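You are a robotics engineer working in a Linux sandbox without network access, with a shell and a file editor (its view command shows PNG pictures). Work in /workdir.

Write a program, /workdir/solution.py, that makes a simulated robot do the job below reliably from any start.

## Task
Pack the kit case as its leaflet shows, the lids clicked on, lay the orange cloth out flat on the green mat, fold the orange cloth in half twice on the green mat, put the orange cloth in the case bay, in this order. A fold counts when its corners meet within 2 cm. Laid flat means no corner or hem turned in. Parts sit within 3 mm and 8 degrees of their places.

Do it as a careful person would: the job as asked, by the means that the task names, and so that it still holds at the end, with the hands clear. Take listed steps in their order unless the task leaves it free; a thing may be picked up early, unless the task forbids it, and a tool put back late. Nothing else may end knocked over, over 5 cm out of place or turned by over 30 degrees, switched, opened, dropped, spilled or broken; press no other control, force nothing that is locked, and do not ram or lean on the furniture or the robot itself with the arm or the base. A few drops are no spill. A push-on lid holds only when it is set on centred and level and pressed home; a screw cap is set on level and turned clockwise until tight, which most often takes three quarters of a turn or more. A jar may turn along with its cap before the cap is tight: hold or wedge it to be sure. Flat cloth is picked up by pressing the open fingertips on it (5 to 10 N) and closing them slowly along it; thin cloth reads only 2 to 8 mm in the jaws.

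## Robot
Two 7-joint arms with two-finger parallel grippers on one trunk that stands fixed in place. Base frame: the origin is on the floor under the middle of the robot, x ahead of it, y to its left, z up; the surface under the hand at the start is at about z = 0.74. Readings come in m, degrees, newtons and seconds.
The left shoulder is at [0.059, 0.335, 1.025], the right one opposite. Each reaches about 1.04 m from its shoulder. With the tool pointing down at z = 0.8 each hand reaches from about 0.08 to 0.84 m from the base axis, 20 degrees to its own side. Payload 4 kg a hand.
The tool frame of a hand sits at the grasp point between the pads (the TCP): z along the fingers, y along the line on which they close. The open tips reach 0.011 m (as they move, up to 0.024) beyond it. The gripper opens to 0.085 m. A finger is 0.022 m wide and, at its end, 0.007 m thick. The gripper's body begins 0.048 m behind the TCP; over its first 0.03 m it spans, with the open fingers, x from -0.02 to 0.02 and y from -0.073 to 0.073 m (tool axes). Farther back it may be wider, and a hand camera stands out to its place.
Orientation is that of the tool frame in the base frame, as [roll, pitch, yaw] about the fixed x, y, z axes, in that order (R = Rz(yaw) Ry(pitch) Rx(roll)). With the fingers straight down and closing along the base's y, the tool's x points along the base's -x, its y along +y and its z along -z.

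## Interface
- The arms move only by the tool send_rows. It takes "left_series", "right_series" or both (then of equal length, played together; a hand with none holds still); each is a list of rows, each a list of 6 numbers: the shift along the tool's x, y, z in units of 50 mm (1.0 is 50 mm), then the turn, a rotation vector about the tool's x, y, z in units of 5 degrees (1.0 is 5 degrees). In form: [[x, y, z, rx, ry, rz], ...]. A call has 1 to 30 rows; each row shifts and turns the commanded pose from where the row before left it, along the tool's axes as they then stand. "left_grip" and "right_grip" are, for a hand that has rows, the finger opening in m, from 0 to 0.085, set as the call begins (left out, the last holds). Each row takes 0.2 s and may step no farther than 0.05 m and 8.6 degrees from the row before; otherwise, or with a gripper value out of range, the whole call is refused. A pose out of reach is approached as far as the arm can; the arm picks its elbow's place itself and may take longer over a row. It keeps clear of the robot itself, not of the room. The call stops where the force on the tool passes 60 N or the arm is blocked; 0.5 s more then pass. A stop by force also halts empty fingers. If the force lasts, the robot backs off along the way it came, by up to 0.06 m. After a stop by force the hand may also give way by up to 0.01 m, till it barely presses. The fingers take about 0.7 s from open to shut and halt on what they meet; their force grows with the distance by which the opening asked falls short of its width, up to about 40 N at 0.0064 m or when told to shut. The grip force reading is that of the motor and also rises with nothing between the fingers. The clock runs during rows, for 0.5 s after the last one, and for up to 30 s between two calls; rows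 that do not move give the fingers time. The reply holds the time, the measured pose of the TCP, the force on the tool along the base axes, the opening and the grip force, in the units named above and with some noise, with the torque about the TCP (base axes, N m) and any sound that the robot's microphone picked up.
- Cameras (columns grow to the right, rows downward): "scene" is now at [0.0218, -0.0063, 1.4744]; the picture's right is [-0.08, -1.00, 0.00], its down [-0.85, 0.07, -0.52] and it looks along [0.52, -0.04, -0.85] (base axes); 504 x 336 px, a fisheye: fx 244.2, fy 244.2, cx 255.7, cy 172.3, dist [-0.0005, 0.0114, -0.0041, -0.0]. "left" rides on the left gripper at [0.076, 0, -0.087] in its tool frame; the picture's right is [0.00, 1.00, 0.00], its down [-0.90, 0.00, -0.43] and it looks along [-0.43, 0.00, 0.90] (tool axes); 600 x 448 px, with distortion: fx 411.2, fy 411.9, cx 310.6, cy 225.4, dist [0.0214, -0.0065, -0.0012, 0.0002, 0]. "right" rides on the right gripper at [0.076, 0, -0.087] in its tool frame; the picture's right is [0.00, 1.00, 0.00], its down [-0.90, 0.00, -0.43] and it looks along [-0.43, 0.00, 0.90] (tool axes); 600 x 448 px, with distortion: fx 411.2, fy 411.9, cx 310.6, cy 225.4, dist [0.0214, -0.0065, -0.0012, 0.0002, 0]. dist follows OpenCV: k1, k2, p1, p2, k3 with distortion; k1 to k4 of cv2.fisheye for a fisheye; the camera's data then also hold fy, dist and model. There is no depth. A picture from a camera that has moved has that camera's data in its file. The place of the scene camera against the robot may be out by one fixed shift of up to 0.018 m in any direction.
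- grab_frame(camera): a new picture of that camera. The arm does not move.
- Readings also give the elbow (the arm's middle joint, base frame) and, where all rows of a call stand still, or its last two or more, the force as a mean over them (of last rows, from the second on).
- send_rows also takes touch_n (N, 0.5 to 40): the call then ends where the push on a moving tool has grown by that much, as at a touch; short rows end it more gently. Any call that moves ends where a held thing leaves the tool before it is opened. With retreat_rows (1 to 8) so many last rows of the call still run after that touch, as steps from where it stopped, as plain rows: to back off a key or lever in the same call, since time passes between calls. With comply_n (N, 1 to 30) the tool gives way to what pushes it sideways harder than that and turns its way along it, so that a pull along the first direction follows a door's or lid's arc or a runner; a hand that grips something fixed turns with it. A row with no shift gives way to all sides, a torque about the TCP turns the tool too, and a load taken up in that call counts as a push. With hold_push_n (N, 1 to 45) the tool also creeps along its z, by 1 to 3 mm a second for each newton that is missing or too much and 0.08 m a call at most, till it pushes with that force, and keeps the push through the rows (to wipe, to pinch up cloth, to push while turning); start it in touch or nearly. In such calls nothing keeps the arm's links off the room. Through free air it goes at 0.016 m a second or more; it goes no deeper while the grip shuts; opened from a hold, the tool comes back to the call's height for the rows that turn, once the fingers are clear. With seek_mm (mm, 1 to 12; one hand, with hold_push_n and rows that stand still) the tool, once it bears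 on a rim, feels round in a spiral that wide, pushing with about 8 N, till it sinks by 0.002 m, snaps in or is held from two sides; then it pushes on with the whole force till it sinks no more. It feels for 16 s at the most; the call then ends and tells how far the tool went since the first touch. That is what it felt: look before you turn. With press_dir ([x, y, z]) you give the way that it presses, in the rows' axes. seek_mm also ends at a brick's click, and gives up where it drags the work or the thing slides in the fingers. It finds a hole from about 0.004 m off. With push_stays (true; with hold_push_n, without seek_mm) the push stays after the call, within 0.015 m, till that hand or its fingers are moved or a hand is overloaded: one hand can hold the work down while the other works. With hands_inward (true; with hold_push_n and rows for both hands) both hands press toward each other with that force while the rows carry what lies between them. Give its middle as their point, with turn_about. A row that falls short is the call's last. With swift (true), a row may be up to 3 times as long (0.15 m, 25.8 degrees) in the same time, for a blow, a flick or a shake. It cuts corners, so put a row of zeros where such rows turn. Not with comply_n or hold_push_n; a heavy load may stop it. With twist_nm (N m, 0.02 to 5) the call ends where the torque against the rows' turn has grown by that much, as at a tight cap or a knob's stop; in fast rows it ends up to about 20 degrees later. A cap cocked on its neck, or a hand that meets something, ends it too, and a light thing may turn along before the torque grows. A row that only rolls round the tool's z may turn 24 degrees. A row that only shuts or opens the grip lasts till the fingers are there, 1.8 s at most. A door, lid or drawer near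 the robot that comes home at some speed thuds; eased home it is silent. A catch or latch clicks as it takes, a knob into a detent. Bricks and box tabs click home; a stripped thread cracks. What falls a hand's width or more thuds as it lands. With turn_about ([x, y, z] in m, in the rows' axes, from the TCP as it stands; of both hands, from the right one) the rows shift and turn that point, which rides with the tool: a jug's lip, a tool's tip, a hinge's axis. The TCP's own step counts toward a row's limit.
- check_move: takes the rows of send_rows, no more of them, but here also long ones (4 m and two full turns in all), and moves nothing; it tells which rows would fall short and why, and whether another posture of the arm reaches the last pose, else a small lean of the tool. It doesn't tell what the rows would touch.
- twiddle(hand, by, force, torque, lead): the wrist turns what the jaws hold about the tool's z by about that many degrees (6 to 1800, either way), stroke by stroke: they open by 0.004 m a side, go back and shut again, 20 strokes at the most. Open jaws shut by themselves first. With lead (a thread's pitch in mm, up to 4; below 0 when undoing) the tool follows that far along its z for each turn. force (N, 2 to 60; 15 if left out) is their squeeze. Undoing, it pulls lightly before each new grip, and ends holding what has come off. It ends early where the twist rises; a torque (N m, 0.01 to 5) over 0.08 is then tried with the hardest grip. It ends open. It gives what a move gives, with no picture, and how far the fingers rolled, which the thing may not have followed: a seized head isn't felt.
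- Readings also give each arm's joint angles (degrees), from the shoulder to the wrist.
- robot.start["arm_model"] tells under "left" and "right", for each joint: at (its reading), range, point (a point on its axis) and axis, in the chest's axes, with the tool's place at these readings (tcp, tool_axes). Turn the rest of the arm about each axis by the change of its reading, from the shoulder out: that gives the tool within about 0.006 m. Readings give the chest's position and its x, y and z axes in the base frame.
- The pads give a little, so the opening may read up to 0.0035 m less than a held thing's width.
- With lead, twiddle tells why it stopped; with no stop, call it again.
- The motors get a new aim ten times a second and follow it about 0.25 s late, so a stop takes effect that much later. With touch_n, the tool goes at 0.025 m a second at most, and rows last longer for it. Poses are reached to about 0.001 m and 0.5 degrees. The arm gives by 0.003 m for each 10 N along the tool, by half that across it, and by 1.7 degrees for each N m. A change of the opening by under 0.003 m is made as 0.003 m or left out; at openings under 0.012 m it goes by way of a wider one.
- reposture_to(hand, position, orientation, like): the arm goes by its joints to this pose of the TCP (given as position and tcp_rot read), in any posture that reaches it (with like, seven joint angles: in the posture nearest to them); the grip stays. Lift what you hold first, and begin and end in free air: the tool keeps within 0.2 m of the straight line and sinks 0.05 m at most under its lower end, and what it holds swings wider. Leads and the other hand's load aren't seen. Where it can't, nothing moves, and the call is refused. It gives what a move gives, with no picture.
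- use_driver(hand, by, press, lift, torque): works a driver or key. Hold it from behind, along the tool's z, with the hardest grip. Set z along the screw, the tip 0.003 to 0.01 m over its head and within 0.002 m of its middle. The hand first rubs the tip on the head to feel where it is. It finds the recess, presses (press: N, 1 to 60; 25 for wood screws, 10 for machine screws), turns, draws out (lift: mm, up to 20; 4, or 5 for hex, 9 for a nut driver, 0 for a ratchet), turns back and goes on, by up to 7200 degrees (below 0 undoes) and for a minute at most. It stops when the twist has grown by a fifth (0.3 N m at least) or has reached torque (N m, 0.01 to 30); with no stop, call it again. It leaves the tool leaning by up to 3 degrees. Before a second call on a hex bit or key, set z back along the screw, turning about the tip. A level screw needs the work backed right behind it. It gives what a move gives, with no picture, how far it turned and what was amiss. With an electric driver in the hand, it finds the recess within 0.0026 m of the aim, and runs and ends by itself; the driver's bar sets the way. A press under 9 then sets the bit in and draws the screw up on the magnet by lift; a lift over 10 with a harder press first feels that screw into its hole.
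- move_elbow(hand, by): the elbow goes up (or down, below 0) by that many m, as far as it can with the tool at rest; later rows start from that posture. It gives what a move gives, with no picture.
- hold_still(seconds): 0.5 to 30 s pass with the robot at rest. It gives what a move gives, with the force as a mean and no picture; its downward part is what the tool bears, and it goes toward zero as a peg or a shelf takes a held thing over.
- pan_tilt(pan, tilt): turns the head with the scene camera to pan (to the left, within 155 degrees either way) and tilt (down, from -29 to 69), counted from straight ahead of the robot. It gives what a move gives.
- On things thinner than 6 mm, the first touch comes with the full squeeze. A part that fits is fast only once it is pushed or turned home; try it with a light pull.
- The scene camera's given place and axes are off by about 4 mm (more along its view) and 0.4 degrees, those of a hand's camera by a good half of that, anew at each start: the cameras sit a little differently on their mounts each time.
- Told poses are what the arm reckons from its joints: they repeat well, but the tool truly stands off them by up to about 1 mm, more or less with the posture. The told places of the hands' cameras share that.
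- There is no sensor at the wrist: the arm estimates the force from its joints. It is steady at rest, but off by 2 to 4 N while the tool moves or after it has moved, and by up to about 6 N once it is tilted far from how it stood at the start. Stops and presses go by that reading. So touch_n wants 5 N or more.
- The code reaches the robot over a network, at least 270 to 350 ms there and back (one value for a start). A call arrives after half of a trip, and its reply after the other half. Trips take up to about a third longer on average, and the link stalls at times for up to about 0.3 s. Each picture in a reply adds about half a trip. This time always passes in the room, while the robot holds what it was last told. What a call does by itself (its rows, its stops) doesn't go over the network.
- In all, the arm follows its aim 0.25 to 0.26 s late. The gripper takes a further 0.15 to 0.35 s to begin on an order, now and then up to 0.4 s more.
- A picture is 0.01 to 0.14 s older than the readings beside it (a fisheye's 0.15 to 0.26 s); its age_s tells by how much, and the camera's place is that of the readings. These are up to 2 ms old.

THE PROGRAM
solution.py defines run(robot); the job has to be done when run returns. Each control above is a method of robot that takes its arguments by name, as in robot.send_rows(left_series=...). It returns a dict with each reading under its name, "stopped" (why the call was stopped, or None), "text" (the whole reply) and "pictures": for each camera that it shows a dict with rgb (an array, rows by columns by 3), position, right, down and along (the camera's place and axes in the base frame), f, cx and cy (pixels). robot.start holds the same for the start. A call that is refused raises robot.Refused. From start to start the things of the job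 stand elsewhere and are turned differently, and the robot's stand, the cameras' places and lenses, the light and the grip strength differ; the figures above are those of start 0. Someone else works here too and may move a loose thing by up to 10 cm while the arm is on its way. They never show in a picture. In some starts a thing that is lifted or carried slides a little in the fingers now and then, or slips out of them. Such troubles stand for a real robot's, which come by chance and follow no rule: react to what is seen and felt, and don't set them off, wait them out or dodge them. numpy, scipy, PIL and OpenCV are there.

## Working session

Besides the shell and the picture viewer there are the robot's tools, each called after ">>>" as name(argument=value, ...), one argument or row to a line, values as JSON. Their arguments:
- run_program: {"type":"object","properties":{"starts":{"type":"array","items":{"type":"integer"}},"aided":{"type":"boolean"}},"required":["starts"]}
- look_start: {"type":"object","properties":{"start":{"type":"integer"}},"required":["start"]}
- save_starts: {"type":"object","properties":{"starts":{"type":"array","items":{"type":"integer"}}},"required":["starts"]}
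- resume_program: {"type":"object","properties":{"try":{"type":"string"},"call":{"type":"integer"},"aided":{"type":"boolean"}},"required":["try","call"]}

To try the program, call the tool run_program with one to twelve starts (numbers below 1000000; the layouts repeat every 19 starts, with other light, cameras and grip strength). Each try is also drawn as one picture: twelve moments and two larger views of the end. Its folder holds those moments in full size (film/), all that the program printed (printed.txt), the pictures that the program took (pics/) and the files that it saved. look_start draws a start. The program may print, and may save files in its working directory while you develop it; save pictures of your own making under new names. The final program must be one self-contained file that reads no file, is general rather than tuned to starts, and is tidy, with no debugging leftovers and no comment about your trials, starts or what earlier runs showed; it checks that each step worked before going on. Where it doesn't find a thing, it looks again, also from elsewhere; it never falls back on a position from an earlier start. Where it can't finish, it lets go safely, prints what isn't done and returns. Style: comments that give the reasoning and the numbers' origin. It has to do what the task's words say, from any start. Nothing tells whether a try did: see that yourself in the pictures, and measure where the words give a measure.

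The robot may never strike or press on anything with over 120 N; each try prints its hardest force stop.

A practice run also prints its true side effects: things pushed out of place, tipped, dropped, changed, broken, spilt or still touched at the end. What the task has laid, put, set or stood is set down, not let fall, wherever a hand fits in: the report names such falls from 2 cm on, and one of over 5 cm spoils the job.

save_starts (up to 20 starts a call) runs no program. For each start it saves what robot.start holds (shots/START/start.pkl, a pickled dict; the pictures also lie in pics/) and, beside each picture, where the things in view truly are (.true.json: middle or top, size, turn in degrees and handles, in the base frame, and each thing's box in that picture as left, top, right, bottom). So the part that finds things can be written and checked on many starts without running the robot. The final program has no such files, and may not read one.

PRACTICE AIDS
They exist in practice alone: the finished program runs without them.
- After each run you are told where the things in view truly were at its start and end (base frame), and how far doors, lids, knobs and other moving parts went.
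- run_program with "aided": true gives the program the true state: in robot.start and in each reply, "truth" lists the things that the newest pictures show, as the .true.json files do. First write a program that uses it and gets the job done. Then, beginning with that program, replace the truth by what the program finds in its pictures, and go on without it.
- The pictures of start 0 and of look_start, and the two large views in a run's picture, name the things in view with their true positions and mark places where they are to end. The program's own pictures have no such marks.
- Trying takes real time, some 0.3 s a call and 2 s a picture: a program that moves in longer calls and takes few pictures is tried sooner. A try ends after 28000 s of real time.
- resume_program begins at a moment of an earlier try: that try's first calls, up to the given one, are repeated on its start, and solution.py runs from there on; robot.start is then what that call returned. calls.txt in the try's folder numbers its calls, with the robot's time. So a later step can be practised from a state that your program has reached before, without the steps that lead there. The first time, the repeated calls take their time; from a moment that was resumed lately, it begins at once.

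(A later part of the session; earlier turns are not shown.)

```bash
cd /workdir; cat src/20_vision.py src/25_things.py
```

```text
# ---------------------------------------------------------------------------------- pictures
# A colour is (hue, half width of its hue band, least saturation), with room for a colour cast.

COLOURS = {'red': (-2, 11, 0.45), 'yellow': (45, 10, 0.55), 'blue': (224, 25, 0.40),
           'green': (148, 35, 0.18), 'cloth': (19, 13, 0.36), 'wood': (24, 16, 0.30),
           'dark': (15, 13, 0.25)}
GRID = 0.05                                 # pitch of the lines printed on the mat
MAT = vec(0.46, 0.41)


def finger_reach(width):
    """How far the fingertips stand beyond the TCP: they swing on 57 mm links."""
    return TIP - 0.057 * (1 - np.cos(np.arcsin((width / 2 - 0.005) / 0.057)))


class View:
    """A picture and its camera.  fix is a shift and a turn of the camera along its own axes."""

    def __init__(self, picture, fix=np.zeros(6)):
        self.rgb = np.ascontiguousarray(picture['rgb'], np.uint8)
        self.told = vec(*picture['position']), np.array(
            [picture[axis] for axis in ('right', 'down', 'along')], float).T
        self.focal = vec(picture['f'], picture.get('fy', picture['f']))
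        self.centre = vec(picture['cx'], picture['cy'])
        self.dist = vec(*picture.get('dist', [0] * 5))
        self.fisheye = picture.get('model') == 'fisheye'
        self.smooth = cv2.GaussianBlur(self.rgb.astype(np.float32) / 255, (0, 0), 0.7)
        self.hue, self.saturation, self.value = cv2.split(
            cv2.cvtColor(self.smooth, cv2.COLOR_RGB2HSV))
        self.clear = np.ones(self.value.shape, np.uint8)
        self.correct(fix)

    def correct(self, fix):
        origin, axes = self.told
        self.origin = origin + axes @ fix[:3]
        self.axes = axes @ Rotation.from_rotvec(fix[3:]).as_matrix()

    def hide_fingers(self, tcp, axes, width):
        """Mark what the hand's own fingers cover: each pad and the links that widen behind it."""
        reach, inner = finger_reach(width), width / 2

        def box(half, across, along):
            return list(itertools.product((-half, half), across, along))

        pad = box(0.012, (inner + 0.0005, inner + 0.009), (reach + 0.001, reach - 0.039))
        knuckle = box(0.014, (inner + 0.006, inner + 0.021), (reach - 0.022, reach - 0.045))
        links = box(0.021, (0.03, inner + 0.04), (-0.045, -0.055))
        for corners, side in itertools.product((pad, pad[2:4] + pad[6:] + knuckle, knuckle + links), (1, -1)):
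            pixels = self.pixels(tcp + vec(*corners) * (1, side, 1) @ axes.T)
            cv2.fillConvexPoly(self.clear, cv2.convexHull(pixels.round().astype(np.int32)), 0)

    def pixels(self, points):
        local = (points - self.origin) @ self.axes
        flat = local[..., :2] / np.maximum(local[..., 2:], 1e-3)
        flat = flat * np.minimum(1, (30 if self.fisheye else 1.6) / (norm(flat)[..., None] + 1e-9))
        x, y = flat[..., 0], flat[..., 1]
        r2 = x * x + y * y + 1e-12
        if self.fisheye:
            angle = np.arctan(np.sqrt(r2))
            bent = angle * np.polyval([*self.dist[3::-1], 1], angle ** 2)
            return flat * (bent / np.sqrt(r2))[..., None] * self.focal + self.centre
        k1, k2, p1, p2, k3 = self.dist
        radial = 1 + r2 * (k1 + r2 * (k2 + r2 * k3))
        return np.stack([x * radial + 2 * p1 * x * y + p2 * (r2 + 2 * x * x),
                         y * radial + 2 * p2 * x * y + p1 * (r2 + 2 * y * y)], -1) \
            * self.focal + self.centre

    def rays(self, pixels):
        """Directions in the camera's own axes."""
        flat = ((np.asarray(pixels, float) - self.centre) / self.focal).reshape(-1, 1, 2)
        straighten = cv2.fisheye.undistortPoints if self.fisheye else cv2.undistortPoints
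        return at_height(straighten(flat, np.eye(3), self.dist).reshape(-1, 2), 1.0)

    def hit(self, rays, z=TABLE):
        """Where rays meet the level z."""
        ways = rays @ self.axes.T
        return self.origin[:2] + ways[:, :2] * ((z - self.origin[2]) / np.minimum(ways[:, 2], -1e-3))[:, None]

    def colour(self, name):
        hue, band, least = COLOURS[name]
        return ((abs(wrap(self.hue - hue)) < band) & (self.saturation > least)
                & (self.value > 0.08) & (self.clear > 0)).astype(np.uint8)

    def gradients(self):
        """The colour gradient's squares and product, summed over the three channels."""
        soft = cv2.GaussianBlur(self.smooth, (0, 0), 0.7)
        gy, gx = np.gradient(soft, axis=(0, 1)) / (soft.max(2, keepdims=True) + 0.15)
        return np.stack([(gx * gx).sum(2), (gx * gy).sum(2), (gy * gy).sum(2)], -1) \
            * self.clear[..., None]

    def edge(self, pixels, normals):
        """How clear an edge runs across each normal, 0 to 1; grain alone gives about 0.2."""
        nx, ny = normals.T
        weights = np.stack([nx * nx, 2 * nx * ny, ny * ny], -1).astype(np.float32)
        square = (self.sample(self.gradients, pixels) * weights).sum(-1)
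        slope = np.sqrt(np.maximum(square, 0))
        return slope / (slope + 0.025)

    def sees(self, points):
        return self.sample(self.clear, self.pixels(points).reshape(1, -1, 2))[0] > 0.9

    @staticmethod
    def sample(image, pixels):
        """The image at those pixels (an array of rows by columns by 2); zero outside it."""
        return cv2.remap(image.astype(np.float32), pixels.astype(np.float32), None, cv2.INTER_LINEAR)


class Plan:
    """A raster over the bench: rows run along x, columns along y."""

    def __init__(self, low, high, step):
        self.low, self.step = vec(*low), step
        self.xy = np.stack(np.meshgrid(*(np.arange(a, b, step) for a, b in zip(low, high)),
                                       indexing='ij'), -1)

    def of(self, view, image, z=TABLE):
        return view.sample(image, view.pixels(at_height(self.xy, z)))

    def place(self, points):
        """From OpenCV's (column, row) to the base frame."""
        return self.low + self.step * np.asarray(points, float)[..., ::-1]

    def cell(self, xy):
        return ((np.asarray(xy) - self.low) / self.step)[..., ::-1]

    def disc(self, radius):
        size = 2 * int(round(radius / self.step)) + 1
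        return cv2.getStructuringElement(cv2.MORPH_ELLIPSE, (size, size))

    def best(self, score):
        index = np.unravel_index(np.argmax(score), score.shape)
        return self.xy[index], score[index]


def grid_rays(view):
    """Rays through the middles of the mat's pale lines, found as ridges of brightness."""
    mat = cv2.morphologyEx(view.colour('green'), cv2.MORPH_CLOSE, np.ones((5, 5)))
    mat = cv2.erode(mat, np.ones((11, 11)), borderValue=0) > 0
    level = cv2.GaussianBlur(np.log(view.smooth.mean(2) + 0.02), (0, 0), 1.2)
    gy, gx = np.gradient(level)
    (gxy, gxx), gyy = np.gradient(gx), np.gradient(gy, axis=0)
    bend = (gxx + gyy) / 2 - np.hypot((gxx - gyy) / 2, gxy) - 1e-9
    across = 0.5 * np.arctan2(2 * gxy, gxx - gyy) + np.pi / 2
    offset = -(gx * np.cos(across) + gy * np.sin(across)) / bend
    if not mat.any():
        return np.zeros((0, 3))
    rows, columns = np.nonzero(mat & (abs(offset) < 0.6) & (bend < 0.4 * np.percentile(bend[mat], 2)))
    shift = offset[rows, columns, None] * heading(np.degrees(across[rows, columns])).T
    pixels = np.stack([columns, rows], 1) + shift
    return view.rays(pixels[::max(len(pixels) // 700, 1)])


def calibrate(views):
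    """How a hand's camera really sits on its mount.

    The grid lies still while the hand turns, so there is one shift and turn of the camera that
    makes all views agree on it.  The prior is the stated 2 to 3 mm and quarter of a degree.
    """
    rays = [grid_rays(view) for view in views]
    points = np.concatenate([view.hit(r) for view, r in zip(views, rays)])
    if len(points) < 300:
        raise Trouble("the mat's grid is not in view")
    middle = points.mean(0)

    def beat(angle):
        return np.exp(2j * np.pi * turned(points - middle, -angle) / GRID).mean(0)

    angle = max(np.arange(-45, 45, 0.5), key=lambda a: abs(beat(a)).sum())
    guess = np.r_[np.zeros(6), np.angle(beat(angle)) * GRID / 2 / np.pi, np.radians(angle)]

    def misfit(x):
        for view in views:
            view.correct(x[:6])
        seen = np.concatenate([view.hit(r) for view, r in zip(views, rays)])
        off = wrap(turned(seen - middle, -np.degrees(x[8])) - x[6:8], GRID)
        nearest = np.where(abs(off[:, 0]) < abs(off[:, 1]), off[:, 0], off[:, 1])
        return np.r_[nearest, x[:3] * 0.3, x[3:6] * 0.2]

    room = np.repeat([0.012, 0.02, 0.02], 3)
    bounds = guess - room, guess + room
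    for loss, scale in (('soft_l1', 0.001), ('cauchy', 0.0004)):
        guess = least_squares(misfit, guess, bounds=bounds, loss=loss, f_scale=scale, x_scale=0.001).x
    if np.median(abs(misfit(guess))) > 0.001:
        raise Trouble("the views of the mat's grid do not agree")
    return guess[:6]


def strokes(corners, closed=True):
    """A line through the corners as pieces of about 4 mm, each given by its two ends."""
    corners = np.asarray(corners, float)
    pieces = []
    for a, b in list(zip(corners, np.roll(corners, -1, 0)))[:None if closed else -1]:
        stops = np.linspace(a, b, max(round(norm(b - a) / 0.004), 1) + 1)
        pieces += zip(stops, stops[1:])
    return np.array(pieces)


def fit_edges(sights, moved, spans, steps):
    """Move a model till its edges lie on those in the pictures.

    sights pairs each view with the model's strokes in it; moved(points, values) places them.
    All values within the spans are tried, so that no single edge can catch the fit, and then
    twice more on finer steps.  Gives the values and the mean clearness of the edges.
    """
    best, steps = np.zeros(len(spans)), vec(*steps)
    counts = np.ceil(spans / steps)
    sights = [(view, lines[view.sees(lines.mean(1))]) for view, lines in sights]
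    sights = [(view, lines) for view, lines in sights if len(lines)]
    if not sights:
        return best, 0.0
    for _ in range(3):
        trials = np.array(list(itertools.product(*(np.arange(-n, n + 1) for n in counts))))
        total = 0
        for view, lines in sights:
            ends = view.pixels(moved(lines, best))
            middle, run = ends.mean(1), ends[:, 1] - ends[:, 0]
            normals = run[:, ::-1] * (1, -1) / (norm(run)[:, None] + 1e-9)
            rates = [view.pixels(moved(lines, best + step)).mean(1) - middle for step in np.diag(steps)]
            total = total + view.edge(middle + np.tensordot(trials, rates, 1), normals).sum(1)
        best = best + trials[np.argmax(total)] * steps
        steps, counts = steps / 3, [3] * len(steps)
    return best, total.max() / sum(len(lines) for _, lines in sights)


def rectangle(size):
    return np.array([(-1, -1), (1, -1), (1, 1), (-1, 1)]) * size / 2


def find_rectangle(views, colour, size, z, plan, yaws=(0,)):
    """Where a colour fills a rectangle and not the 3 cm round it: middle, yaw and a score to 1."""
    seen = sum(plan.of(view, view.clear, z) for view in views)
    votes = sum(plan.of(view, view.colour(colour), z) for view in views) - seen / 2
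    share = votes / np.maximum(seen, 1)
    reach = int((norm(size) / 2 + 0.045) / plan.step)
    around = np.stack(np.mgrid[-reach:reach + 1, -reach:reach + 1], -1) * plan.step
    found = []
    for yaw in yaws:
        out = (abs(turned(around, -yaw)) - size / 2).max(-1)
        inside, band = out < 0, (out >= 0) & (out < 0.03)
        score = cv2.filter2D(share, -1, inside / inside.sum() - band / band.sum(),
                             borderType=cv2.BORDER_CONSTANT)
        xy, value = plan.best(score)
        found.append((xy, yaw, value))
    return max(found, key=lambda entry: entry[2])


# ---------------------------------------------------------------------------------- the kit's things
# The case, in its own frame: a tray with 6 mm walls and, along its front, a block with the wells.

CASE = vec(0.236, 0.240)
CASE_FLOOR = TABLE + 0.006
BLOCK_TOP = TABLE + 0.022
WALL_TOP = TABLE + 0.030
BLOCK_BACK = -0.060
WELLS = [vec(-0.089, 0.084), vec(-0.089, 0.024), vec(-0.089, -0.036)]
HOLE = vec(-0.089, -0.090)
BAY_MIDDLE = vec(0.026, 0)
LEAFLET_ORDER = ('red', 'yellow', 'blue')   # the pots from left to right

# The parts are turned shapes.  hulls: convex lengths from the top down, as (radius, height).
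# rings: edges on the top.  grip: the fingertips' height over the foot.  seat: the foot's height
# once packed.  mouth: the height of the opening that it goes into.
Shape = namedtuple('Shape', 'radius height hulls rings grip seat mouth')
SHAPES = {
    'pot': Shape(0.022, 0.042, [[(0.022, 0), (0.022, 0.042)]], [0.0219, 0.0191],
                 0.021, CASE_FLOOR, BLOCK_TOP),
    'lid': Shape(0.022, 0.016, [[(0.0219, 0.007), (0.0219, 0.015), (0.0213, 0.016)]], [0.0213],
                 0.0065, CASE_FLOOR + 0.036, CASE_FLOOR + 0.042),
    'pusher': Shape(0.012, 0.056, [[(0.009, 0.030), (0.012, 0.040), (0.012, 0.050), (0.009, 0.056)],
                                   [(0.0088, 0), (0.0088, 0.030)]], [0.009],
                    0.032, CASE_FLOOR, BLOCK_TOP)}


class Case:
    def __init__(self, xy, yaw):
        self.xy, self.yaw = xy, yaw

    def at(self, local):
        return self.xy + turned(local, self.yaw)

    def local(self, xy):
        return turned(xy - self.xy, -self.yaw)

    def distance(self, xy):
        return norm(np.maximum(abs(self.local(xy)) - CASE / 2, 0))

    def covers(self, view):
        """The case's part of a picture, with a margin; its wood is much like the cloth in colour."""
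        box = np.concatenate([at_height(strokes(self.at(rectangle(CASE + 0.012)))[:, 0], z)
                              for z in (TABLE, WALL_TOP)])
        hull = cv2.convexHull(view.pixels(box).round().astype(np.int32))
        return cv2.fillConvexPoly(0 * view.clear, hull, 1) > 0

    def edges(self):
        """The block's top, both edges of each well's chamfer and both of the walls' top."""
        x, y = CASE / 2
        loops = [at_height([(-x, -y), (BLOCK_BACK, -y), (BLOCK_BACK, y), (-x, y)], BLOCK_TOP),
                 at_height([(BLOCK_BACK, -y), (x, -y), (x, y), (BLOCK_BACK, y),
                            (BLOCK_BACK, y - 0.006), (x - 0.006, y - 0.006),
                            (x - 0.006, 0.006 - y), (BLOCK_BACK, 0.006 - y)], WALL_TOP)]
        for middle, radius in [*((well, 0.0226) for well in WELLS), (HOLE, 0.0094)]:
            loops += [at_height(middle + circle(radius + wider), BLOCK_TOP - 0.0015 + wider)
                      for wider in (0, 0.0015)]
        lines = np.concatenate([strokes(loop) for loop in loops])
        return at_height(self.at(lines[..., :2]), lines[..., 2])

    def refitted(self, views, span, step):
        """The case as these views show it, and how clearly.  It turns about its middle well."""
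        pivot, lines = self.at(WELLS[1]), self.edges()

        def moved(points, values):
            return at_height(pivot + values[:2] + turned(points[..., :2] - pivot, values[2]), points[..., 2])

        sights = []
        for view in views:
            covered = cv2.dilate(sum(view.colour(name) for name in LEAFLET_ORDER), np.ones((7, 7)))
            sights.append((view, lines[view.sample(covered, view.pixels(lines.mean(1))[None])[0] < 0.5]))
        degrees = np.degrees(1 / 0.15)          # per metre of shift at the case's far end
        values, clearness = fit_edges(sights, moved, [span, span, span * degrees],
                                      [step, step, step * degrees])
        return Case(moved(at_height(self.xy, 0), values)[:2], self.yaw + values[2]), clearness

    def colour_order(self, view):
        """The colour tags on the front, under the wells; they repeat the leaflet's picture."""
        patch = np.stack(np.meshgrid(np.linspace(-0.012, 0.012, 9), np.linspace(0.006, 0.016, 5)), -1)
        shares = {}
        for index, well in enumerate(WELLS):
            front = np.stack([0 * patch[..., 0] - CASE[0] / 2, well[1] + patch[..., 0]], -1)
            pixels = view.pixels(at_height(self.at(front), TABLE + patch[..., 1]))
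            for name in LEAFLET_ORDER:
                shares[index, name] = view.sample(view.colour(name), pixels).mean()
        order = max(itertools.permutations(LEAFLET_ORDER),
                    key=lambda order: sum(shares[entry] for entry in enumerate(order)))
        return order if min(shares[entry] for entry in enumerate(order)) > 0.3 else LEAFLET_ORDER


def part_edges(view, shape, foot, axes=np.eye(3)):
    """The edges that a part shows to a view: the rings on its top and its outline."""
    def ring(radius, height):
        return foot + at_height(circle(radius), height) @ axes.T

    lines = [strokes(ring(radius, shape.height)) for radius in shape.rings]
    nearer = []
    for hull in shape.hulls:
        points = np.concatenate([ring(*entry) for entry in hull])
        pixels = view.pixels(points).astype(np.float32)
        order = cv2.convexHull(pixels, returnPoints=False)[:, 0]
        outline = strokes(points[order])
        lines.append(outline[[all(cv2.pointPolygonTest(cover, tuple(pixel), False) < 0 for cover in nearer)
                              for pixel in view.pixels(outline.mean(1))]])
        nearer.append(pixels[order])
    return np.concatenate(lines)


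def likeness(view, part, xy, z):
    """0 to 1: is the top of the part's colour, set off from what is round it, and open or shut?

    A lid's face is even to within a tenth; inside a pot's rim the light falls off by a fifth
    or more.
    """
    colour, kind = part
    shape = SHAPES[kind]

    def ring(image, radius, depth=0.0):
        points = at_height(xy + circle(radius), z + shape.height - depth)
        return view.sample(image, view.pixels(points[shown])[None])[0]

    shown = view.sees(at_height(xy + circle(shape.radius), z + shape.height))
    if not shown.any():
        return 0.0
    filled = ring(view.colour(colour), shape.radius - 0.003, 0.002).mean()
    spilt = ring(view.colour(colour), shape.radius + 0.004, 0.006).mean()
    score = min(filled / 0.8, 1) * min((1 - spilt) / 0.4, 1)
    if kind == 'pusher':
        return score if z == TABLE else 1.0     # in the case it is brown on brown
    face = np.array([ring(view.value, radius) for radius in (0.005, 0.011, 0.0172)]) + 0.001
    dark, bright = np.percentile(face, [10, 90])
    under_rim = np.median(face[2] / (ring(view.value, 0.0208) + 0.001))
    shut = (np.clip((dark / bright - 0.82) / 0.08, 0, 1) + np.clip((under_rim - 0.9) / 0.07, 0, 1)) / 2
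    return score * (0.4 + 0.6 * (shut if kind == 'lid' else 1 - shut))


def fit_standing(views, kind, xy, z, span):
    """Where near xy a part stands on the level z, and how clear its edges are."""
    for reach in (span, 0.002):
        sights = [(view, part_edges(view, SHAPES[kind], at_height(xy, z))) for view in views]
        shift, clearness = fit_edges(sights, lambda points, shift: points + at_height(shift, 0),
                                     [reach, reach], [0.001, 0.001])
        xy = xy + shift
    return xy, clearness


def fit_part(views, part, xy, z=TABLE, span=0.012):
    """The same from the views that show its top, with a score of about 0.8 if it is that part."""
    shape = SHAPES[part[1]]
    top = at_height(xy + circle(shape.radius, 12), z + shape.height)
    views = [view for view in views if view.sees(top).mean() > 0.8]
    if not views:
        return xy, 0.0
    xy, clearness = fit_standing(views, part[1], xy, z, span)
    return xy, clearness * np.mean([likeness(view, part, xy, z) for view in views])


def fit_held(view, kind, fingertips, axes):
    """How a part sits in the jaws: its foot's shift in the tool's axes, and its tilt.

    The jaws centre it along y, so it can only slide along x and z and turn about y.
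    """
    shape = SHAPES[kind]
    upright = axes @ FINGERS_DOWN
    foot = fingertips - upright[:, 2] * shape.grip
    middle = foot + upright[:, 2] * (shape.grip + shape.height) / 2

    def moved(points, values):
        turn = Rotation.from_rotvec(axes[:, 1] * values[3], degrees=True).as_matrix()
        return middle + (points - middle) @ turn.T + axes @ values[:3]

    values, clearness = fit_edges([(view, part_edges(view, shape, foot, upright))], moved,
                                  [0.007, 0.001, 0.008, 9], [0.0008, 0.001, 0.001, 3])
    return (moved(foot, values) - foot) @ axes, values[3], clearness


def find_part(views, part, plan, allowed):
    """The places where a part may be, best first, each with its score."""
    colour, kind = part
    shape = SHAPES[kind]
    z = TABLE + shape.height - 0.004
    disc = plan.disc(shape.radius - 0.003).astype(np.float32)
    band = plan.disc(shape.radius + 0.014).astype(np.float32)
    patch, seen = 0, 0
    for view in views:
        mask = plan.of(view, view.colour(colour), z)
        inner, whole = (cv2.filter2D(mask, -1, kernel) for kernel in (disc, band))
        patch = patch + inner / disc.sum() - (whole - inner) / (band.sum() - disc.sum())
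        seen = seen + plan.of(view, view.clear, z)
    patch = np.where(allowed(plan.xy), patch / np.maximum(seen, 1), 0)
    found = []
    for _ in range(4):
        xy, value = plan.best(patch)
        if value < 0.2:
            break
        found.append(fit_part(views, part, xy))
        patch[norm(plan.xy - xy) < 0.03] = 0
    return sorted(found, key=lambda entry: -entry[1])
```

```bash
cd /workdir; cat src/28_eyes.py src/30_kit.py src/35_outline.py
```

```text
# ---------------------------------------------------------------------------------- looking

class Eyes:
    """Takes the pictures, with each hand's camera corrected once it has been calibrated."""

    def __init__(self, arms):
        self.arms = arms
        self.fix = {camera: np.zeros(6) for camera in (*HANDS, 'scene')}
        self.mounts = {hand: [] for hand in HANDS}

    def reading_offset(self, hand):
        """The pose readings stand up to 1 mm off the frame in which the camera's place is told.

        That offset is fixed in the room while the mount turns with the hand, so pictures at
        several yaws tell them apart.
        """
        model = [np.hstack([np.eye(3), axes]) for _, axes in self.mounts[hand]] + [0.5 * np.eye(3, 6)]
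        told = [place for place, _ in self.mounts[hand]] + [np.zeros(3)]
        return np.linalg.lstsq(np.concatenate(model), np.concatenate(told), rcond=None)[0][:3]

    def look(self, camera):
        picture = dict(self.arms.call('grab_frame', camera=camera)['pictures'][camera])
        if camera not in HANDS:
            return View(picture)
        tcp, axes = self.arms.frame(camera)
        self.mounts[camera].append((picture['position'] - tcp, axes))
        picture['position'] = picture['position'] - self.reading_offset(camera)
        view = View(picture, self.fix[camera])
        view.hide_fingers(tcp, axes, self.arms.width(camera))
        return view

    def look_from(self, hand, p, grip=None):
        self.arms.go(hand, reachable(hand, p), grip, settle=1)
        return self.look(hand)

    @staticmethod
    def above(hand, xy):
        """The camera 45 cm over xy; the hand leans by the camera's own 25 degrees to look straight down."""
        return reachable(hand, pose(xy - vec(0.022, 0), 1.06, 180 * SIDE[hand], (25, 0)))

    def overhead(self, hand, xy, grip=None):
        self.arms.rise([hand], 0.88)
        return self.look_from(hand, self.above(hand, xy), grip)

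    def find_work(self):
        """The mat and the case, roughly, from the head's camera.  Both hands must be at rest."""
        bench = Plan((0.1, -0.9), (1.1, 0.9), 0.005)
        for pan, tilt in ((0, 55), (30, 50), (-30, 50)):
            self.arms.call('pan_tilt', pan=pan, tilt=tilt)
            view = self.look('scene')
            mat, _, mat_score = find_rectangle([view], 'green', MAT, TABLE, bench)
            case, yaw, case_score = find_rectangle([view], 'wood', CASE, TABLE + 0.015, bench,
                                                   range(-40, 41, 5))
            if min(mat_score, case_score) > 0.4:
                return mat, Case(case, yaw), view
        raise Trouble('the mat and the case are nowhere to be seen')

    def calibrate(self, hand, mat):
        """One view of the mat from high up and three low ones with the hand turned.

        Gives the mat's middle as the first of them shows it.
        """
        side = SIDE[hand]
        views = [self.overhead(hand, mat, WIDE)]
        for z, yaw in ((0.93, 180), (0.87, 90), (0.87, 260)):
            views.append(self.look_from(hand, pose(mat + vec(-0.14, 0.08 * side), z, yaw * side)))
        try:
            self.fix[hand] = calibrate(views)
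        except Trouble as trouble:
            print(f'The {hand} camera stays as told: {trouble}.')
        views[0].correct(self.fix[hand])
        self.arms.park([hand])
        return find_rectangle(views[:1], 'green', MAT, TABLE, Plan(mat - 0.36, mat + 0.36, 0.0025))[0]


# ---------------------------------------------------------------------------------- packing the kit

PACKER = 'left'                             # the case stands on this hand's side
PUSHER = ('dark', 'pusher')
CARRY_Z = 0.85                              # a held part's foot then clears the packed ones
HOVER_Z = 0.84
FOUND = 0.55                                # a part in view scores about 0.8, anything else under 0.5


def name_of(part):
    return ' '.join(part)


class Kit:
    """Pots into their wells, lids onto their pots, then the pusher, as the leaflet numbers them."""

    def __init__(self, arms, eyes, case, front_view):
        self.arms, self.eyes, self.case = arms, eyes, case
        self.find_case()
        order = self.case.colour_order(front_view)
        say('NOTE', order)
        self.homes = {(colour, kind): well for kind in ('pot', 'lid') for colour, well in zip(order, WELLS)}
        self.homes[PUSHER] = HOLE
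        self.packed = set()
        self.places = {}
        self.cloth = np.zeros((0, 2))

    def loose(self):
        return [part for part in self.homes if part not in self.packed]

    def find_case(self):
        """From straight above where it last was: first by its colour, then by its edges."""
        for shift in ((-0.05, 0), (-0.10, -0.10), (-0.10, 0.10)):
            view = self.eyes.overhead(PACKER, self.case.xy + shift)
            case, clearness = self.case.refitted([view], 0.008, 0.0013)
            if clearness < 0.65:
                plan = Plan(self.case.xy - 0.35, self.case.xy + 0.35, 0.003)
                xy, yaw, _ = find_rectangle([view], 'wood', CASE, BLOCK_TOP, plan, range(-45, 46, 3))
                case, clearness = Case(xy, yaw).refitted([view], 0.012, 0.0015)
            if clearness >= 0.65:
                self.case = case
                return view
        raise Trouble('the case is not to be seen')

    def survey(self):
        """Find the case and the loose parts; they lie before the case and on the mat."""
        views = [self.find_case()]
        views += [self.eyes.overhead(PACKER, self.case.xy + vec(-0.18, y), WIDE) for y in (0.09, -0.11, -0.31)]
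        plan = Plan(self.case.xy - vec(0.45, 0.62), self.case.xy + vec(0.2, 0.32), 0.002)
        self.places = {}
        self.spot(views, plan)
        cloth = sum(plan.of(view, view.colour('cloth'), TABLE + 0.01) for view in views) \
            > 0.7 * sum(plan.of(view, view.clear, TABLE + 0.01) for view in views) + 0.1
        cloth = cv2.morphologyEx(cloth.astype(np.uint8), cv2.MORPH_OPEN, plan.disc(0.014)) > 0
        self.cloth = plan.xy[cloth & (self.case.distance(plan.xy) > 0.01)][::7]

    def spot(self, views, plan):
        """Note where these views show loose parts; gives those that they show."""
        seen = {}
        for part in self.loose():
            found = find_part(views, part, plan, lambda xy: self.case.distance(xy) > 0.005)
            if found and found[0][1] > FOUND:
                seen[part] = found[0][0]
        self.places.update(seen)
        return seen

    def grasp_yaw(self, part, opening):
        """The yaw that leaves the open fingers and their links most room."""
        xy = self.places[part]

        def room(yaw):
            along = np.array([side * (opening / 2 + out) for side in (1, -1) for out in (0.004, 0.02)])
            fingers = xy + along[:, None] * heading(yaw + 90)
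            gaps = [0.03, self.case.distance(fingers).min()]
            gaps += [norm(fingers - place).min() - SHAPES[other[1]].radius
                     for other, place in self.places.items() if other != part]
            if len(self.cloth):
                gaps.append(norm(fingers[:, None] - self.cloth).min() + 0.005)
            return min(gaps) - 1e-5 * abs(yaw - 90)

        return max(range(70, 250, 10), key=room)

    def close_look(self, part, opening):
        """Hover over the part and find it again: it may have been moved meanwhile."""
        for _ in range(3):
            if part not in self.places:
                self.survey()
                continue
            self.arms.rise([PACKER], HOVER_Z)
            xy = self.places[part]
            view = self.eyes.look_from(PACKER, pose(xy, HOVER_Z, self.grasp_yaw(part, opening)), opening)
            if part not in self.spot([view], Plan(xy - 0.13, xy + 0.13, 0.002)):
                del self.places[part]
            elif norm(self.places[part] - xy) < 0.01:
                return
        raise Trouble(f'the {name_of(part)} is not to be found')

    def take(self, part):
        """Grip the standing part.  Gives its foot in the tool's axes, and the in-hand fit of that."""
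        arms, shape = self.arms, SHAPES[part[1]]
        opening = 2 * shape.radius + 0.018
        self.close_look(part, opening)
        grip = pose(self.places[part], TABLE + shape.grip, self.grasp_yaw(part, opening))
        arms.go(PACKER, shifted(grip, z=shape.height - shape.grip + 0.025), speed=0.1)
        if arms.go(PACKER, grip, speed=0.025, settle=1, touch_n=7)['stopped']:
            raise Trouble(f'the fingers met something on their way to the {name_of(part)}')
        # 9 mm under the width gives the full squeeze, so that the part does not swing in the pads.
        arms.hold({PACKER: 2 * shape.radius - 0.009}, 2)
        view = self.eyes.look(PACKER)
        xy, clearness = fit_standing([view], part[1], arms.pose(PACKER)[:2], TABLE, 0.005)
        if not self.holds(part) or clearness < 0.6:
            raise Trouble(f'the {name_of(part)} is not in the jaws')
        del self.places[part]
        fingertips, axes = arms.pose(PACKER)[:3], arms.frame(PACKER)[1]
        return (at_height(xy, TABLE) - fingertips) @ axes, fit_held(view, part[1], fingertips, axes)

    def holds(self, part):
        return abs(self.arms.width(PACKER) + 0.001 - 2 * SHAPES[part[1]].radius) < 0.004

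    def aim(self, part, grasp):
        """Look past the held part at its place.  Gives that place, the part's foot and its tilt."""
        arms, (foot, (first_shift, first_tilt, _)) = self.arms, grasp
        for _ in range(3):
            yaw = 90 + self.case.yaw
            arms.rise([PACKER], CARRY_Z)
            view = self.eyes.look_from(PACKER, pose(self.case.at(self.homes[part]) + 0.03 * heading(yaw), CARRY_Z, yaw))
            if not self.holds(part):
                raise Trouble(f'the {name_of(part)} has slipped out')
            case, clearness = self.case.refitted([view], 0.005, 0.0007)
            if clearness > 0.6:
                break
            self.find_case()
        else:
            raise Trouble('the case is not where it was seen')
        self.case = case
        place = case.at(self.homes[part])
        if part[1] == 'lid':
            place, score = fit_part([view], (part[0], 'pot'), place, CASE_FLOOR, 0.003)
            if score < 0.4:
                raise Trouble(f'the {part[0]} pot does not stand open in its well')
        shift, tilt, _ = fit_held(view, part[1], arms.pose(PACKER)[:3], arms.frame(PACKER)[1])
        slide, tilt = shift - first_shift, tilt - first_tilt
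        say('HELD', part, (foot * 1000).round(1), (slide * 1000).round(1), round(tilt, 1), round(clearness, 2))
        # The fit scatters by half a millimetre and a degree; smaller changes are none.
        if norm(slide) < 0.0012 and abs(tilt) < 2.5:
            return place, foot, 0.0
        return place, foot + slide * (1, 0, 1), tilt if abs(tilt) > 2.5 else 0.0

    def insert(self, part, place, foot, tilt):
        """Twist the part in like a cork.

        The wells leave 0.6 mm all round, less than the arm's error, and their chamfers are too
        rough to guide a straight push.  While the part turns, friction acts round it and no
        longer against its sliding to the middle.
        """
        arms, shape = self.arms, SHAPES[part[1]]

        def with_foot_at(z, twist):
            yaw = 90 + self.case.yaw + twist
            p = pose(place, z, yaw, tilt * heading(yaw))
            p[:3] -= tool_frame(p)[1] @ foot
            return p

        arms.go(PACKER, with_foot_at(shape.mouth + 0.018, -25), settle=1)
        arms.go(PACKER, with_foot_at(shape.mouth + 0.002, -25), speed=0.05, settle=1)
        twists = [*np.linspace(-25, 25, 8), *np.linspace(25, -25, 9)[1:], -19, -13, -7, 0]
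        slow_end = max(shape.mouth - 0.006, shape.seat + 0.002)
        heights = [*np.linspace(shape.mouth + 0.0015, slow_end, 16), *np.linspace(slow_end, shape.seat - 0.002, 5)[1:]]
        heard = arms.play({PACKER: list(map(with_foot_at, heights, twists))}, touch_n=12)['text']

        def depth_left():
            return (arms.pose(PACKER)[:3] + arms.frame(PACKER)[1] @ foot)[2] - shape.seat

        if part[1] == 'lid' and depth_left() < 0.0045:
            heard += arms.play({PACKER: [arms.pose(PACKER)] * 7}, hold_push_n=25)['text']
        say('INSERT', part, round(depth_left() * 1000, 1), 'snap' in heard)
        return depth_left() < 0.003, 'snap' in heard

    def let_go(self, part):
        self.arms.hold({PACKER: 2 * SHAPES[part[1]].radius + 0.012}, 2)
        self.arms.rise([PACKER], CARRY_Z)

    def seated(self, part):
        """Does the part stand upright at its place?  Tilted by 8 degrees its top is 5 mm off."""
        yaw, home = 90 + self.case.yaw, self.case.at(self.homes[part])
        view = self.eyes.look_from(PACKER, pose(home + 0.02 * heading(yaw), CARRY_Z + 0.01, yaw), WIDE)
        case, clearness = self.case.refitted([view], 0.005, 0.0007)
        if clearness > 0.6:
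            self.case = case
        home = self.case.at(self.homes[part])
        xy, score = fit_part([view], part, home, SHAPES[part[1]].seat, 0.006)
        say('SEATED', part, ((xy - home) * 1000).round(1), round(score, 2), round(clearness, 2))
        return score > FOUND and norm(xy - home) < (0.005 if part == PUSHER else 0.003)

    def press_lid(self, part):
        """Shut fingertips on the lid's middle, with the 30 N that the firmest push fit takes."""
        arms = self.arms
        top = pose(self.case.at(self.homes[part]), SHAPES['lid'].seat + SHAPES['lid'].height, 90 + self.case.yaw)
        arms.go(PACKER, shifted(top, z=0.025), 0.01, settle=2)
        heard = arms.go(PACKER, shifted(top, z=-0.004), speed=0.025, touch_n=6)['text']
        heard += arms.play({PACKER: [arms.pose(PACKER)] * 8}, hold_push_n=30)['text']
        height = arms.pose(PACKER)[2] - top[2]
        arms.rise([PACKER], CARRY_Z)
        say('PRESS', part, round(height * 1000, 1), 'snap' in heard)
        return 'snap' in heard or height < 0.002

    def put(self, part):
        grasp = self.take(part)
        for _ in range(3):
            home, clicked = self.insert(part, *self.aim(part, grasp))
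            if home:
                break
        else:
            raise Trouble(f'the {name_of(part)} does not go in')
        self.let_go(part)
        if part[1] == 'lid' and not clicked and not self.press_lid(part):
            raise Trouble(f'the {name_of(part)} did not click')
        if not self.seated(part):
            raise Trouble(f'the {name_of(part)} does not sit right')
        self.packed.add(part)

    def pack(self):
        self.survey()
        for part in self.loose():
            for _ in range(3):
                try:
                    self.put(part)
                    break
                except Trouble as trouble:
                    say('TROUBLE', trouble)
                    self.eyes.look(PACKER)
                    self.arms.hold({PACKER: 0.06}, 2)
                    self.arms.rise([PACKER], CARRY_Z)
                    self.places = {}
            else:
                raise Trouble(f'the {name_of(part)} could not be packed')
        self.find_case()


# ---------------------------------------------------------------------------------- the cloth's outline

CLOTH = vec(0.351, 0.253)

# inward: the bearing of the corner's bisector.  index: its place along the outline.
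Corner = namedtuple('Corner', 'xy inward score index')
# yaw: that of the long side.  flaw: how far the outline and the rectangle are apart at the worst.
Sheet = namedtuple('Sheet', 'xy yaw size flaw')


class Outline:
    """The cloth from above, as a closed line with a point every millimetre."""

    def __init__(self, views, masks, plan, z=TABLE):
        # Each spot is taken from the camera most nearly above it: folds stand up from the bench.
        seen = np.array([plan.of(view, view.clear, z) > 0.99 for view in views])
        nearest = np.argmin([norm(plan.xy - view.origin[:2]) for view in views] + 9.0 * ~seen, 0)
        share = np.choose(nearest, [plan.of(view, mask, z) for view, mask in zip(views, masks)])
        self.shade = np.choose(nearest, [plan.of(view, np.log(view.value + 0.02), z) for view in views])
        mask = cv2.morphologyEx((share > 0.5).astype(np.uint8), cv2.MORPH_CLOSE, plan.disc(0.002))
        contours = cv2.findContours(mask, cv2.RETR_EXTERNAL, cv2.CHAIN_APPROX_NONE)[0]
        contour = max(contours, key=cv2.contourArea, default=None)
        self.area = 0 if contour is None else cv2.contourArea(contour) * plan.step ** 2
        if self.area < 0.025 ** 2:
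            raise Trouble('the cloth is not in view')
        self.plan, self.mask = plan, cv2.drawContours(0 * mask, [contour], 0, 1, -1)
        line = gaussian_filter1d(plan.place(contour[:, 0]), 0.001 / plan.step, axis=0, mode='wrap')
        run = np.cumsum(norm(line - np.roll(line, 1, 0)))
        self.points = np.stack([np.interp(np.arange(0, run[-1], 0.001), run, values, period=run[-1])
                                for values in line.T], 1)
        well_seen = cv2.erode(seen.any(0).astype(np.uint8), plan.disc(0.003), borderValue=0)
        self.cut_off = self.at(well_seen, self.points) < 0.5

    def at(self, image, points):
        return View.sample(image, self.plan.cell(points).reshape(1, -1, 2)).reshape(points.shape[:-1])

    def stretch(self, first, last):
        count = len(self.points)
        return self.points[(first + np.arange((last - first) % count + 1)) % count]

    def corners(self):
        """Points where two straight hems meet, best first.

        A fold also makes a point in the outline, but mostly a blunt one with curved sides, shaded
        where it stands up.  The cloth's own corners are square, sharp and evenly lit.
        """
        before, after = (np.roll(self.points, shift, 0) - self.points for shift in (14, -14))
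        pointed = (before * after).sum(1) / (norm(before) * norm(after) + 1e-9)
        pointed[self.at(self.mask, self.points + (before + after) / 4) < 0.5] = -1
        peaks = (pointed == maximum_filter1d(pointed, 21, mode='wrap')) & (pointed > -0.75)
        found = []
        for index in np.flatnonzero(peaks & ~maximum_filter1d(self.cut_off, 21, mode='wrap')):
            tip, middles, ways, wobble = self.points[index], [], [], 0
            for hem in (self.stretch(index - 22, index - 4), self.stretch(index + 4, index + 22)):
                _, spread, axes = np.linalg.svd(hem - hem.mean(0))
                middles.append(hem.mean(0))
                ways.append(axes[0] * np.sign(axes[0] @ (hem.mean(0) - tip)))
                wobble += spread[1] / np.sqrt(len(hem)) / 2
            angle, inward = abs(wrap(bearing(ways[0]) - bearing(ways[1]))), bearing(ways[0] + ways[1])
            runs = np.linalg.lstsq(np.stack([ways[0], -ways[1]], 1), middles[1] - middles[0], rcond=None)[0]
            meeting = middles[0] + runs[0] * ways[0]
            blunt = norm(self.stretch(index - 6, index + 6) - meeting).min()
            fan = heading(inward + np.linspace(-0.33, 0.33, 7) * angle).T
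            uneven = self.at(self.shade, tip + np.linspace(0.006, 0.028, 8)[:, None, None] * fan).std()
            misses = vec((angle - 88) / 22, wobble / 0.0005, max(blunt - 0.0015, 0) / 0.002, uneven / 0.06)
            found.append(Corner(meeting if blunt < 0.004 else tip, inward, 4 / (4 + misses @ misses), index))
        return sorted(found, key=lambda corner: -corner.score)

    def straight(self, a, b):
        """Does the outline run nearly straight from one corner to the other?"""
        run = min(len(self.stretch(a.index, b.index)), len(self.stretch(b.index, a.index))) * 0.001
        return norm(a.xy - b.xy) > 0.93 * run

    def sheet(self):
        """The rectangle that most of the outline follows."""
        def outside(values):
            return (abs(turned(self.points - values[:2], -values[2])) - values[3:] / 2).max(1)

        middle, size, yaw = cv2.minAreaRect(self.points.astype(np.float32))
        values = least_squares(outside, [*middle, yaw, *size], loss='soft_l1', f_scale=0.001,
                               x_scale=[1, 1, 400, 1, 1]).x
        xy, yaw, size = values[:2], values[2], values[3:]
        gaps = norm(xy + turned(rectangle(size), yaw)[:, None] - self.points).min(1)
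        flaw = max(abs(outside(values)).max(), gaps.max())
        if size[1] > size[0]:
            yaw, size = yaw + 90, size[::-1]
        return Sheet(xy, wrap(yaw, 180), size, flaw)
```

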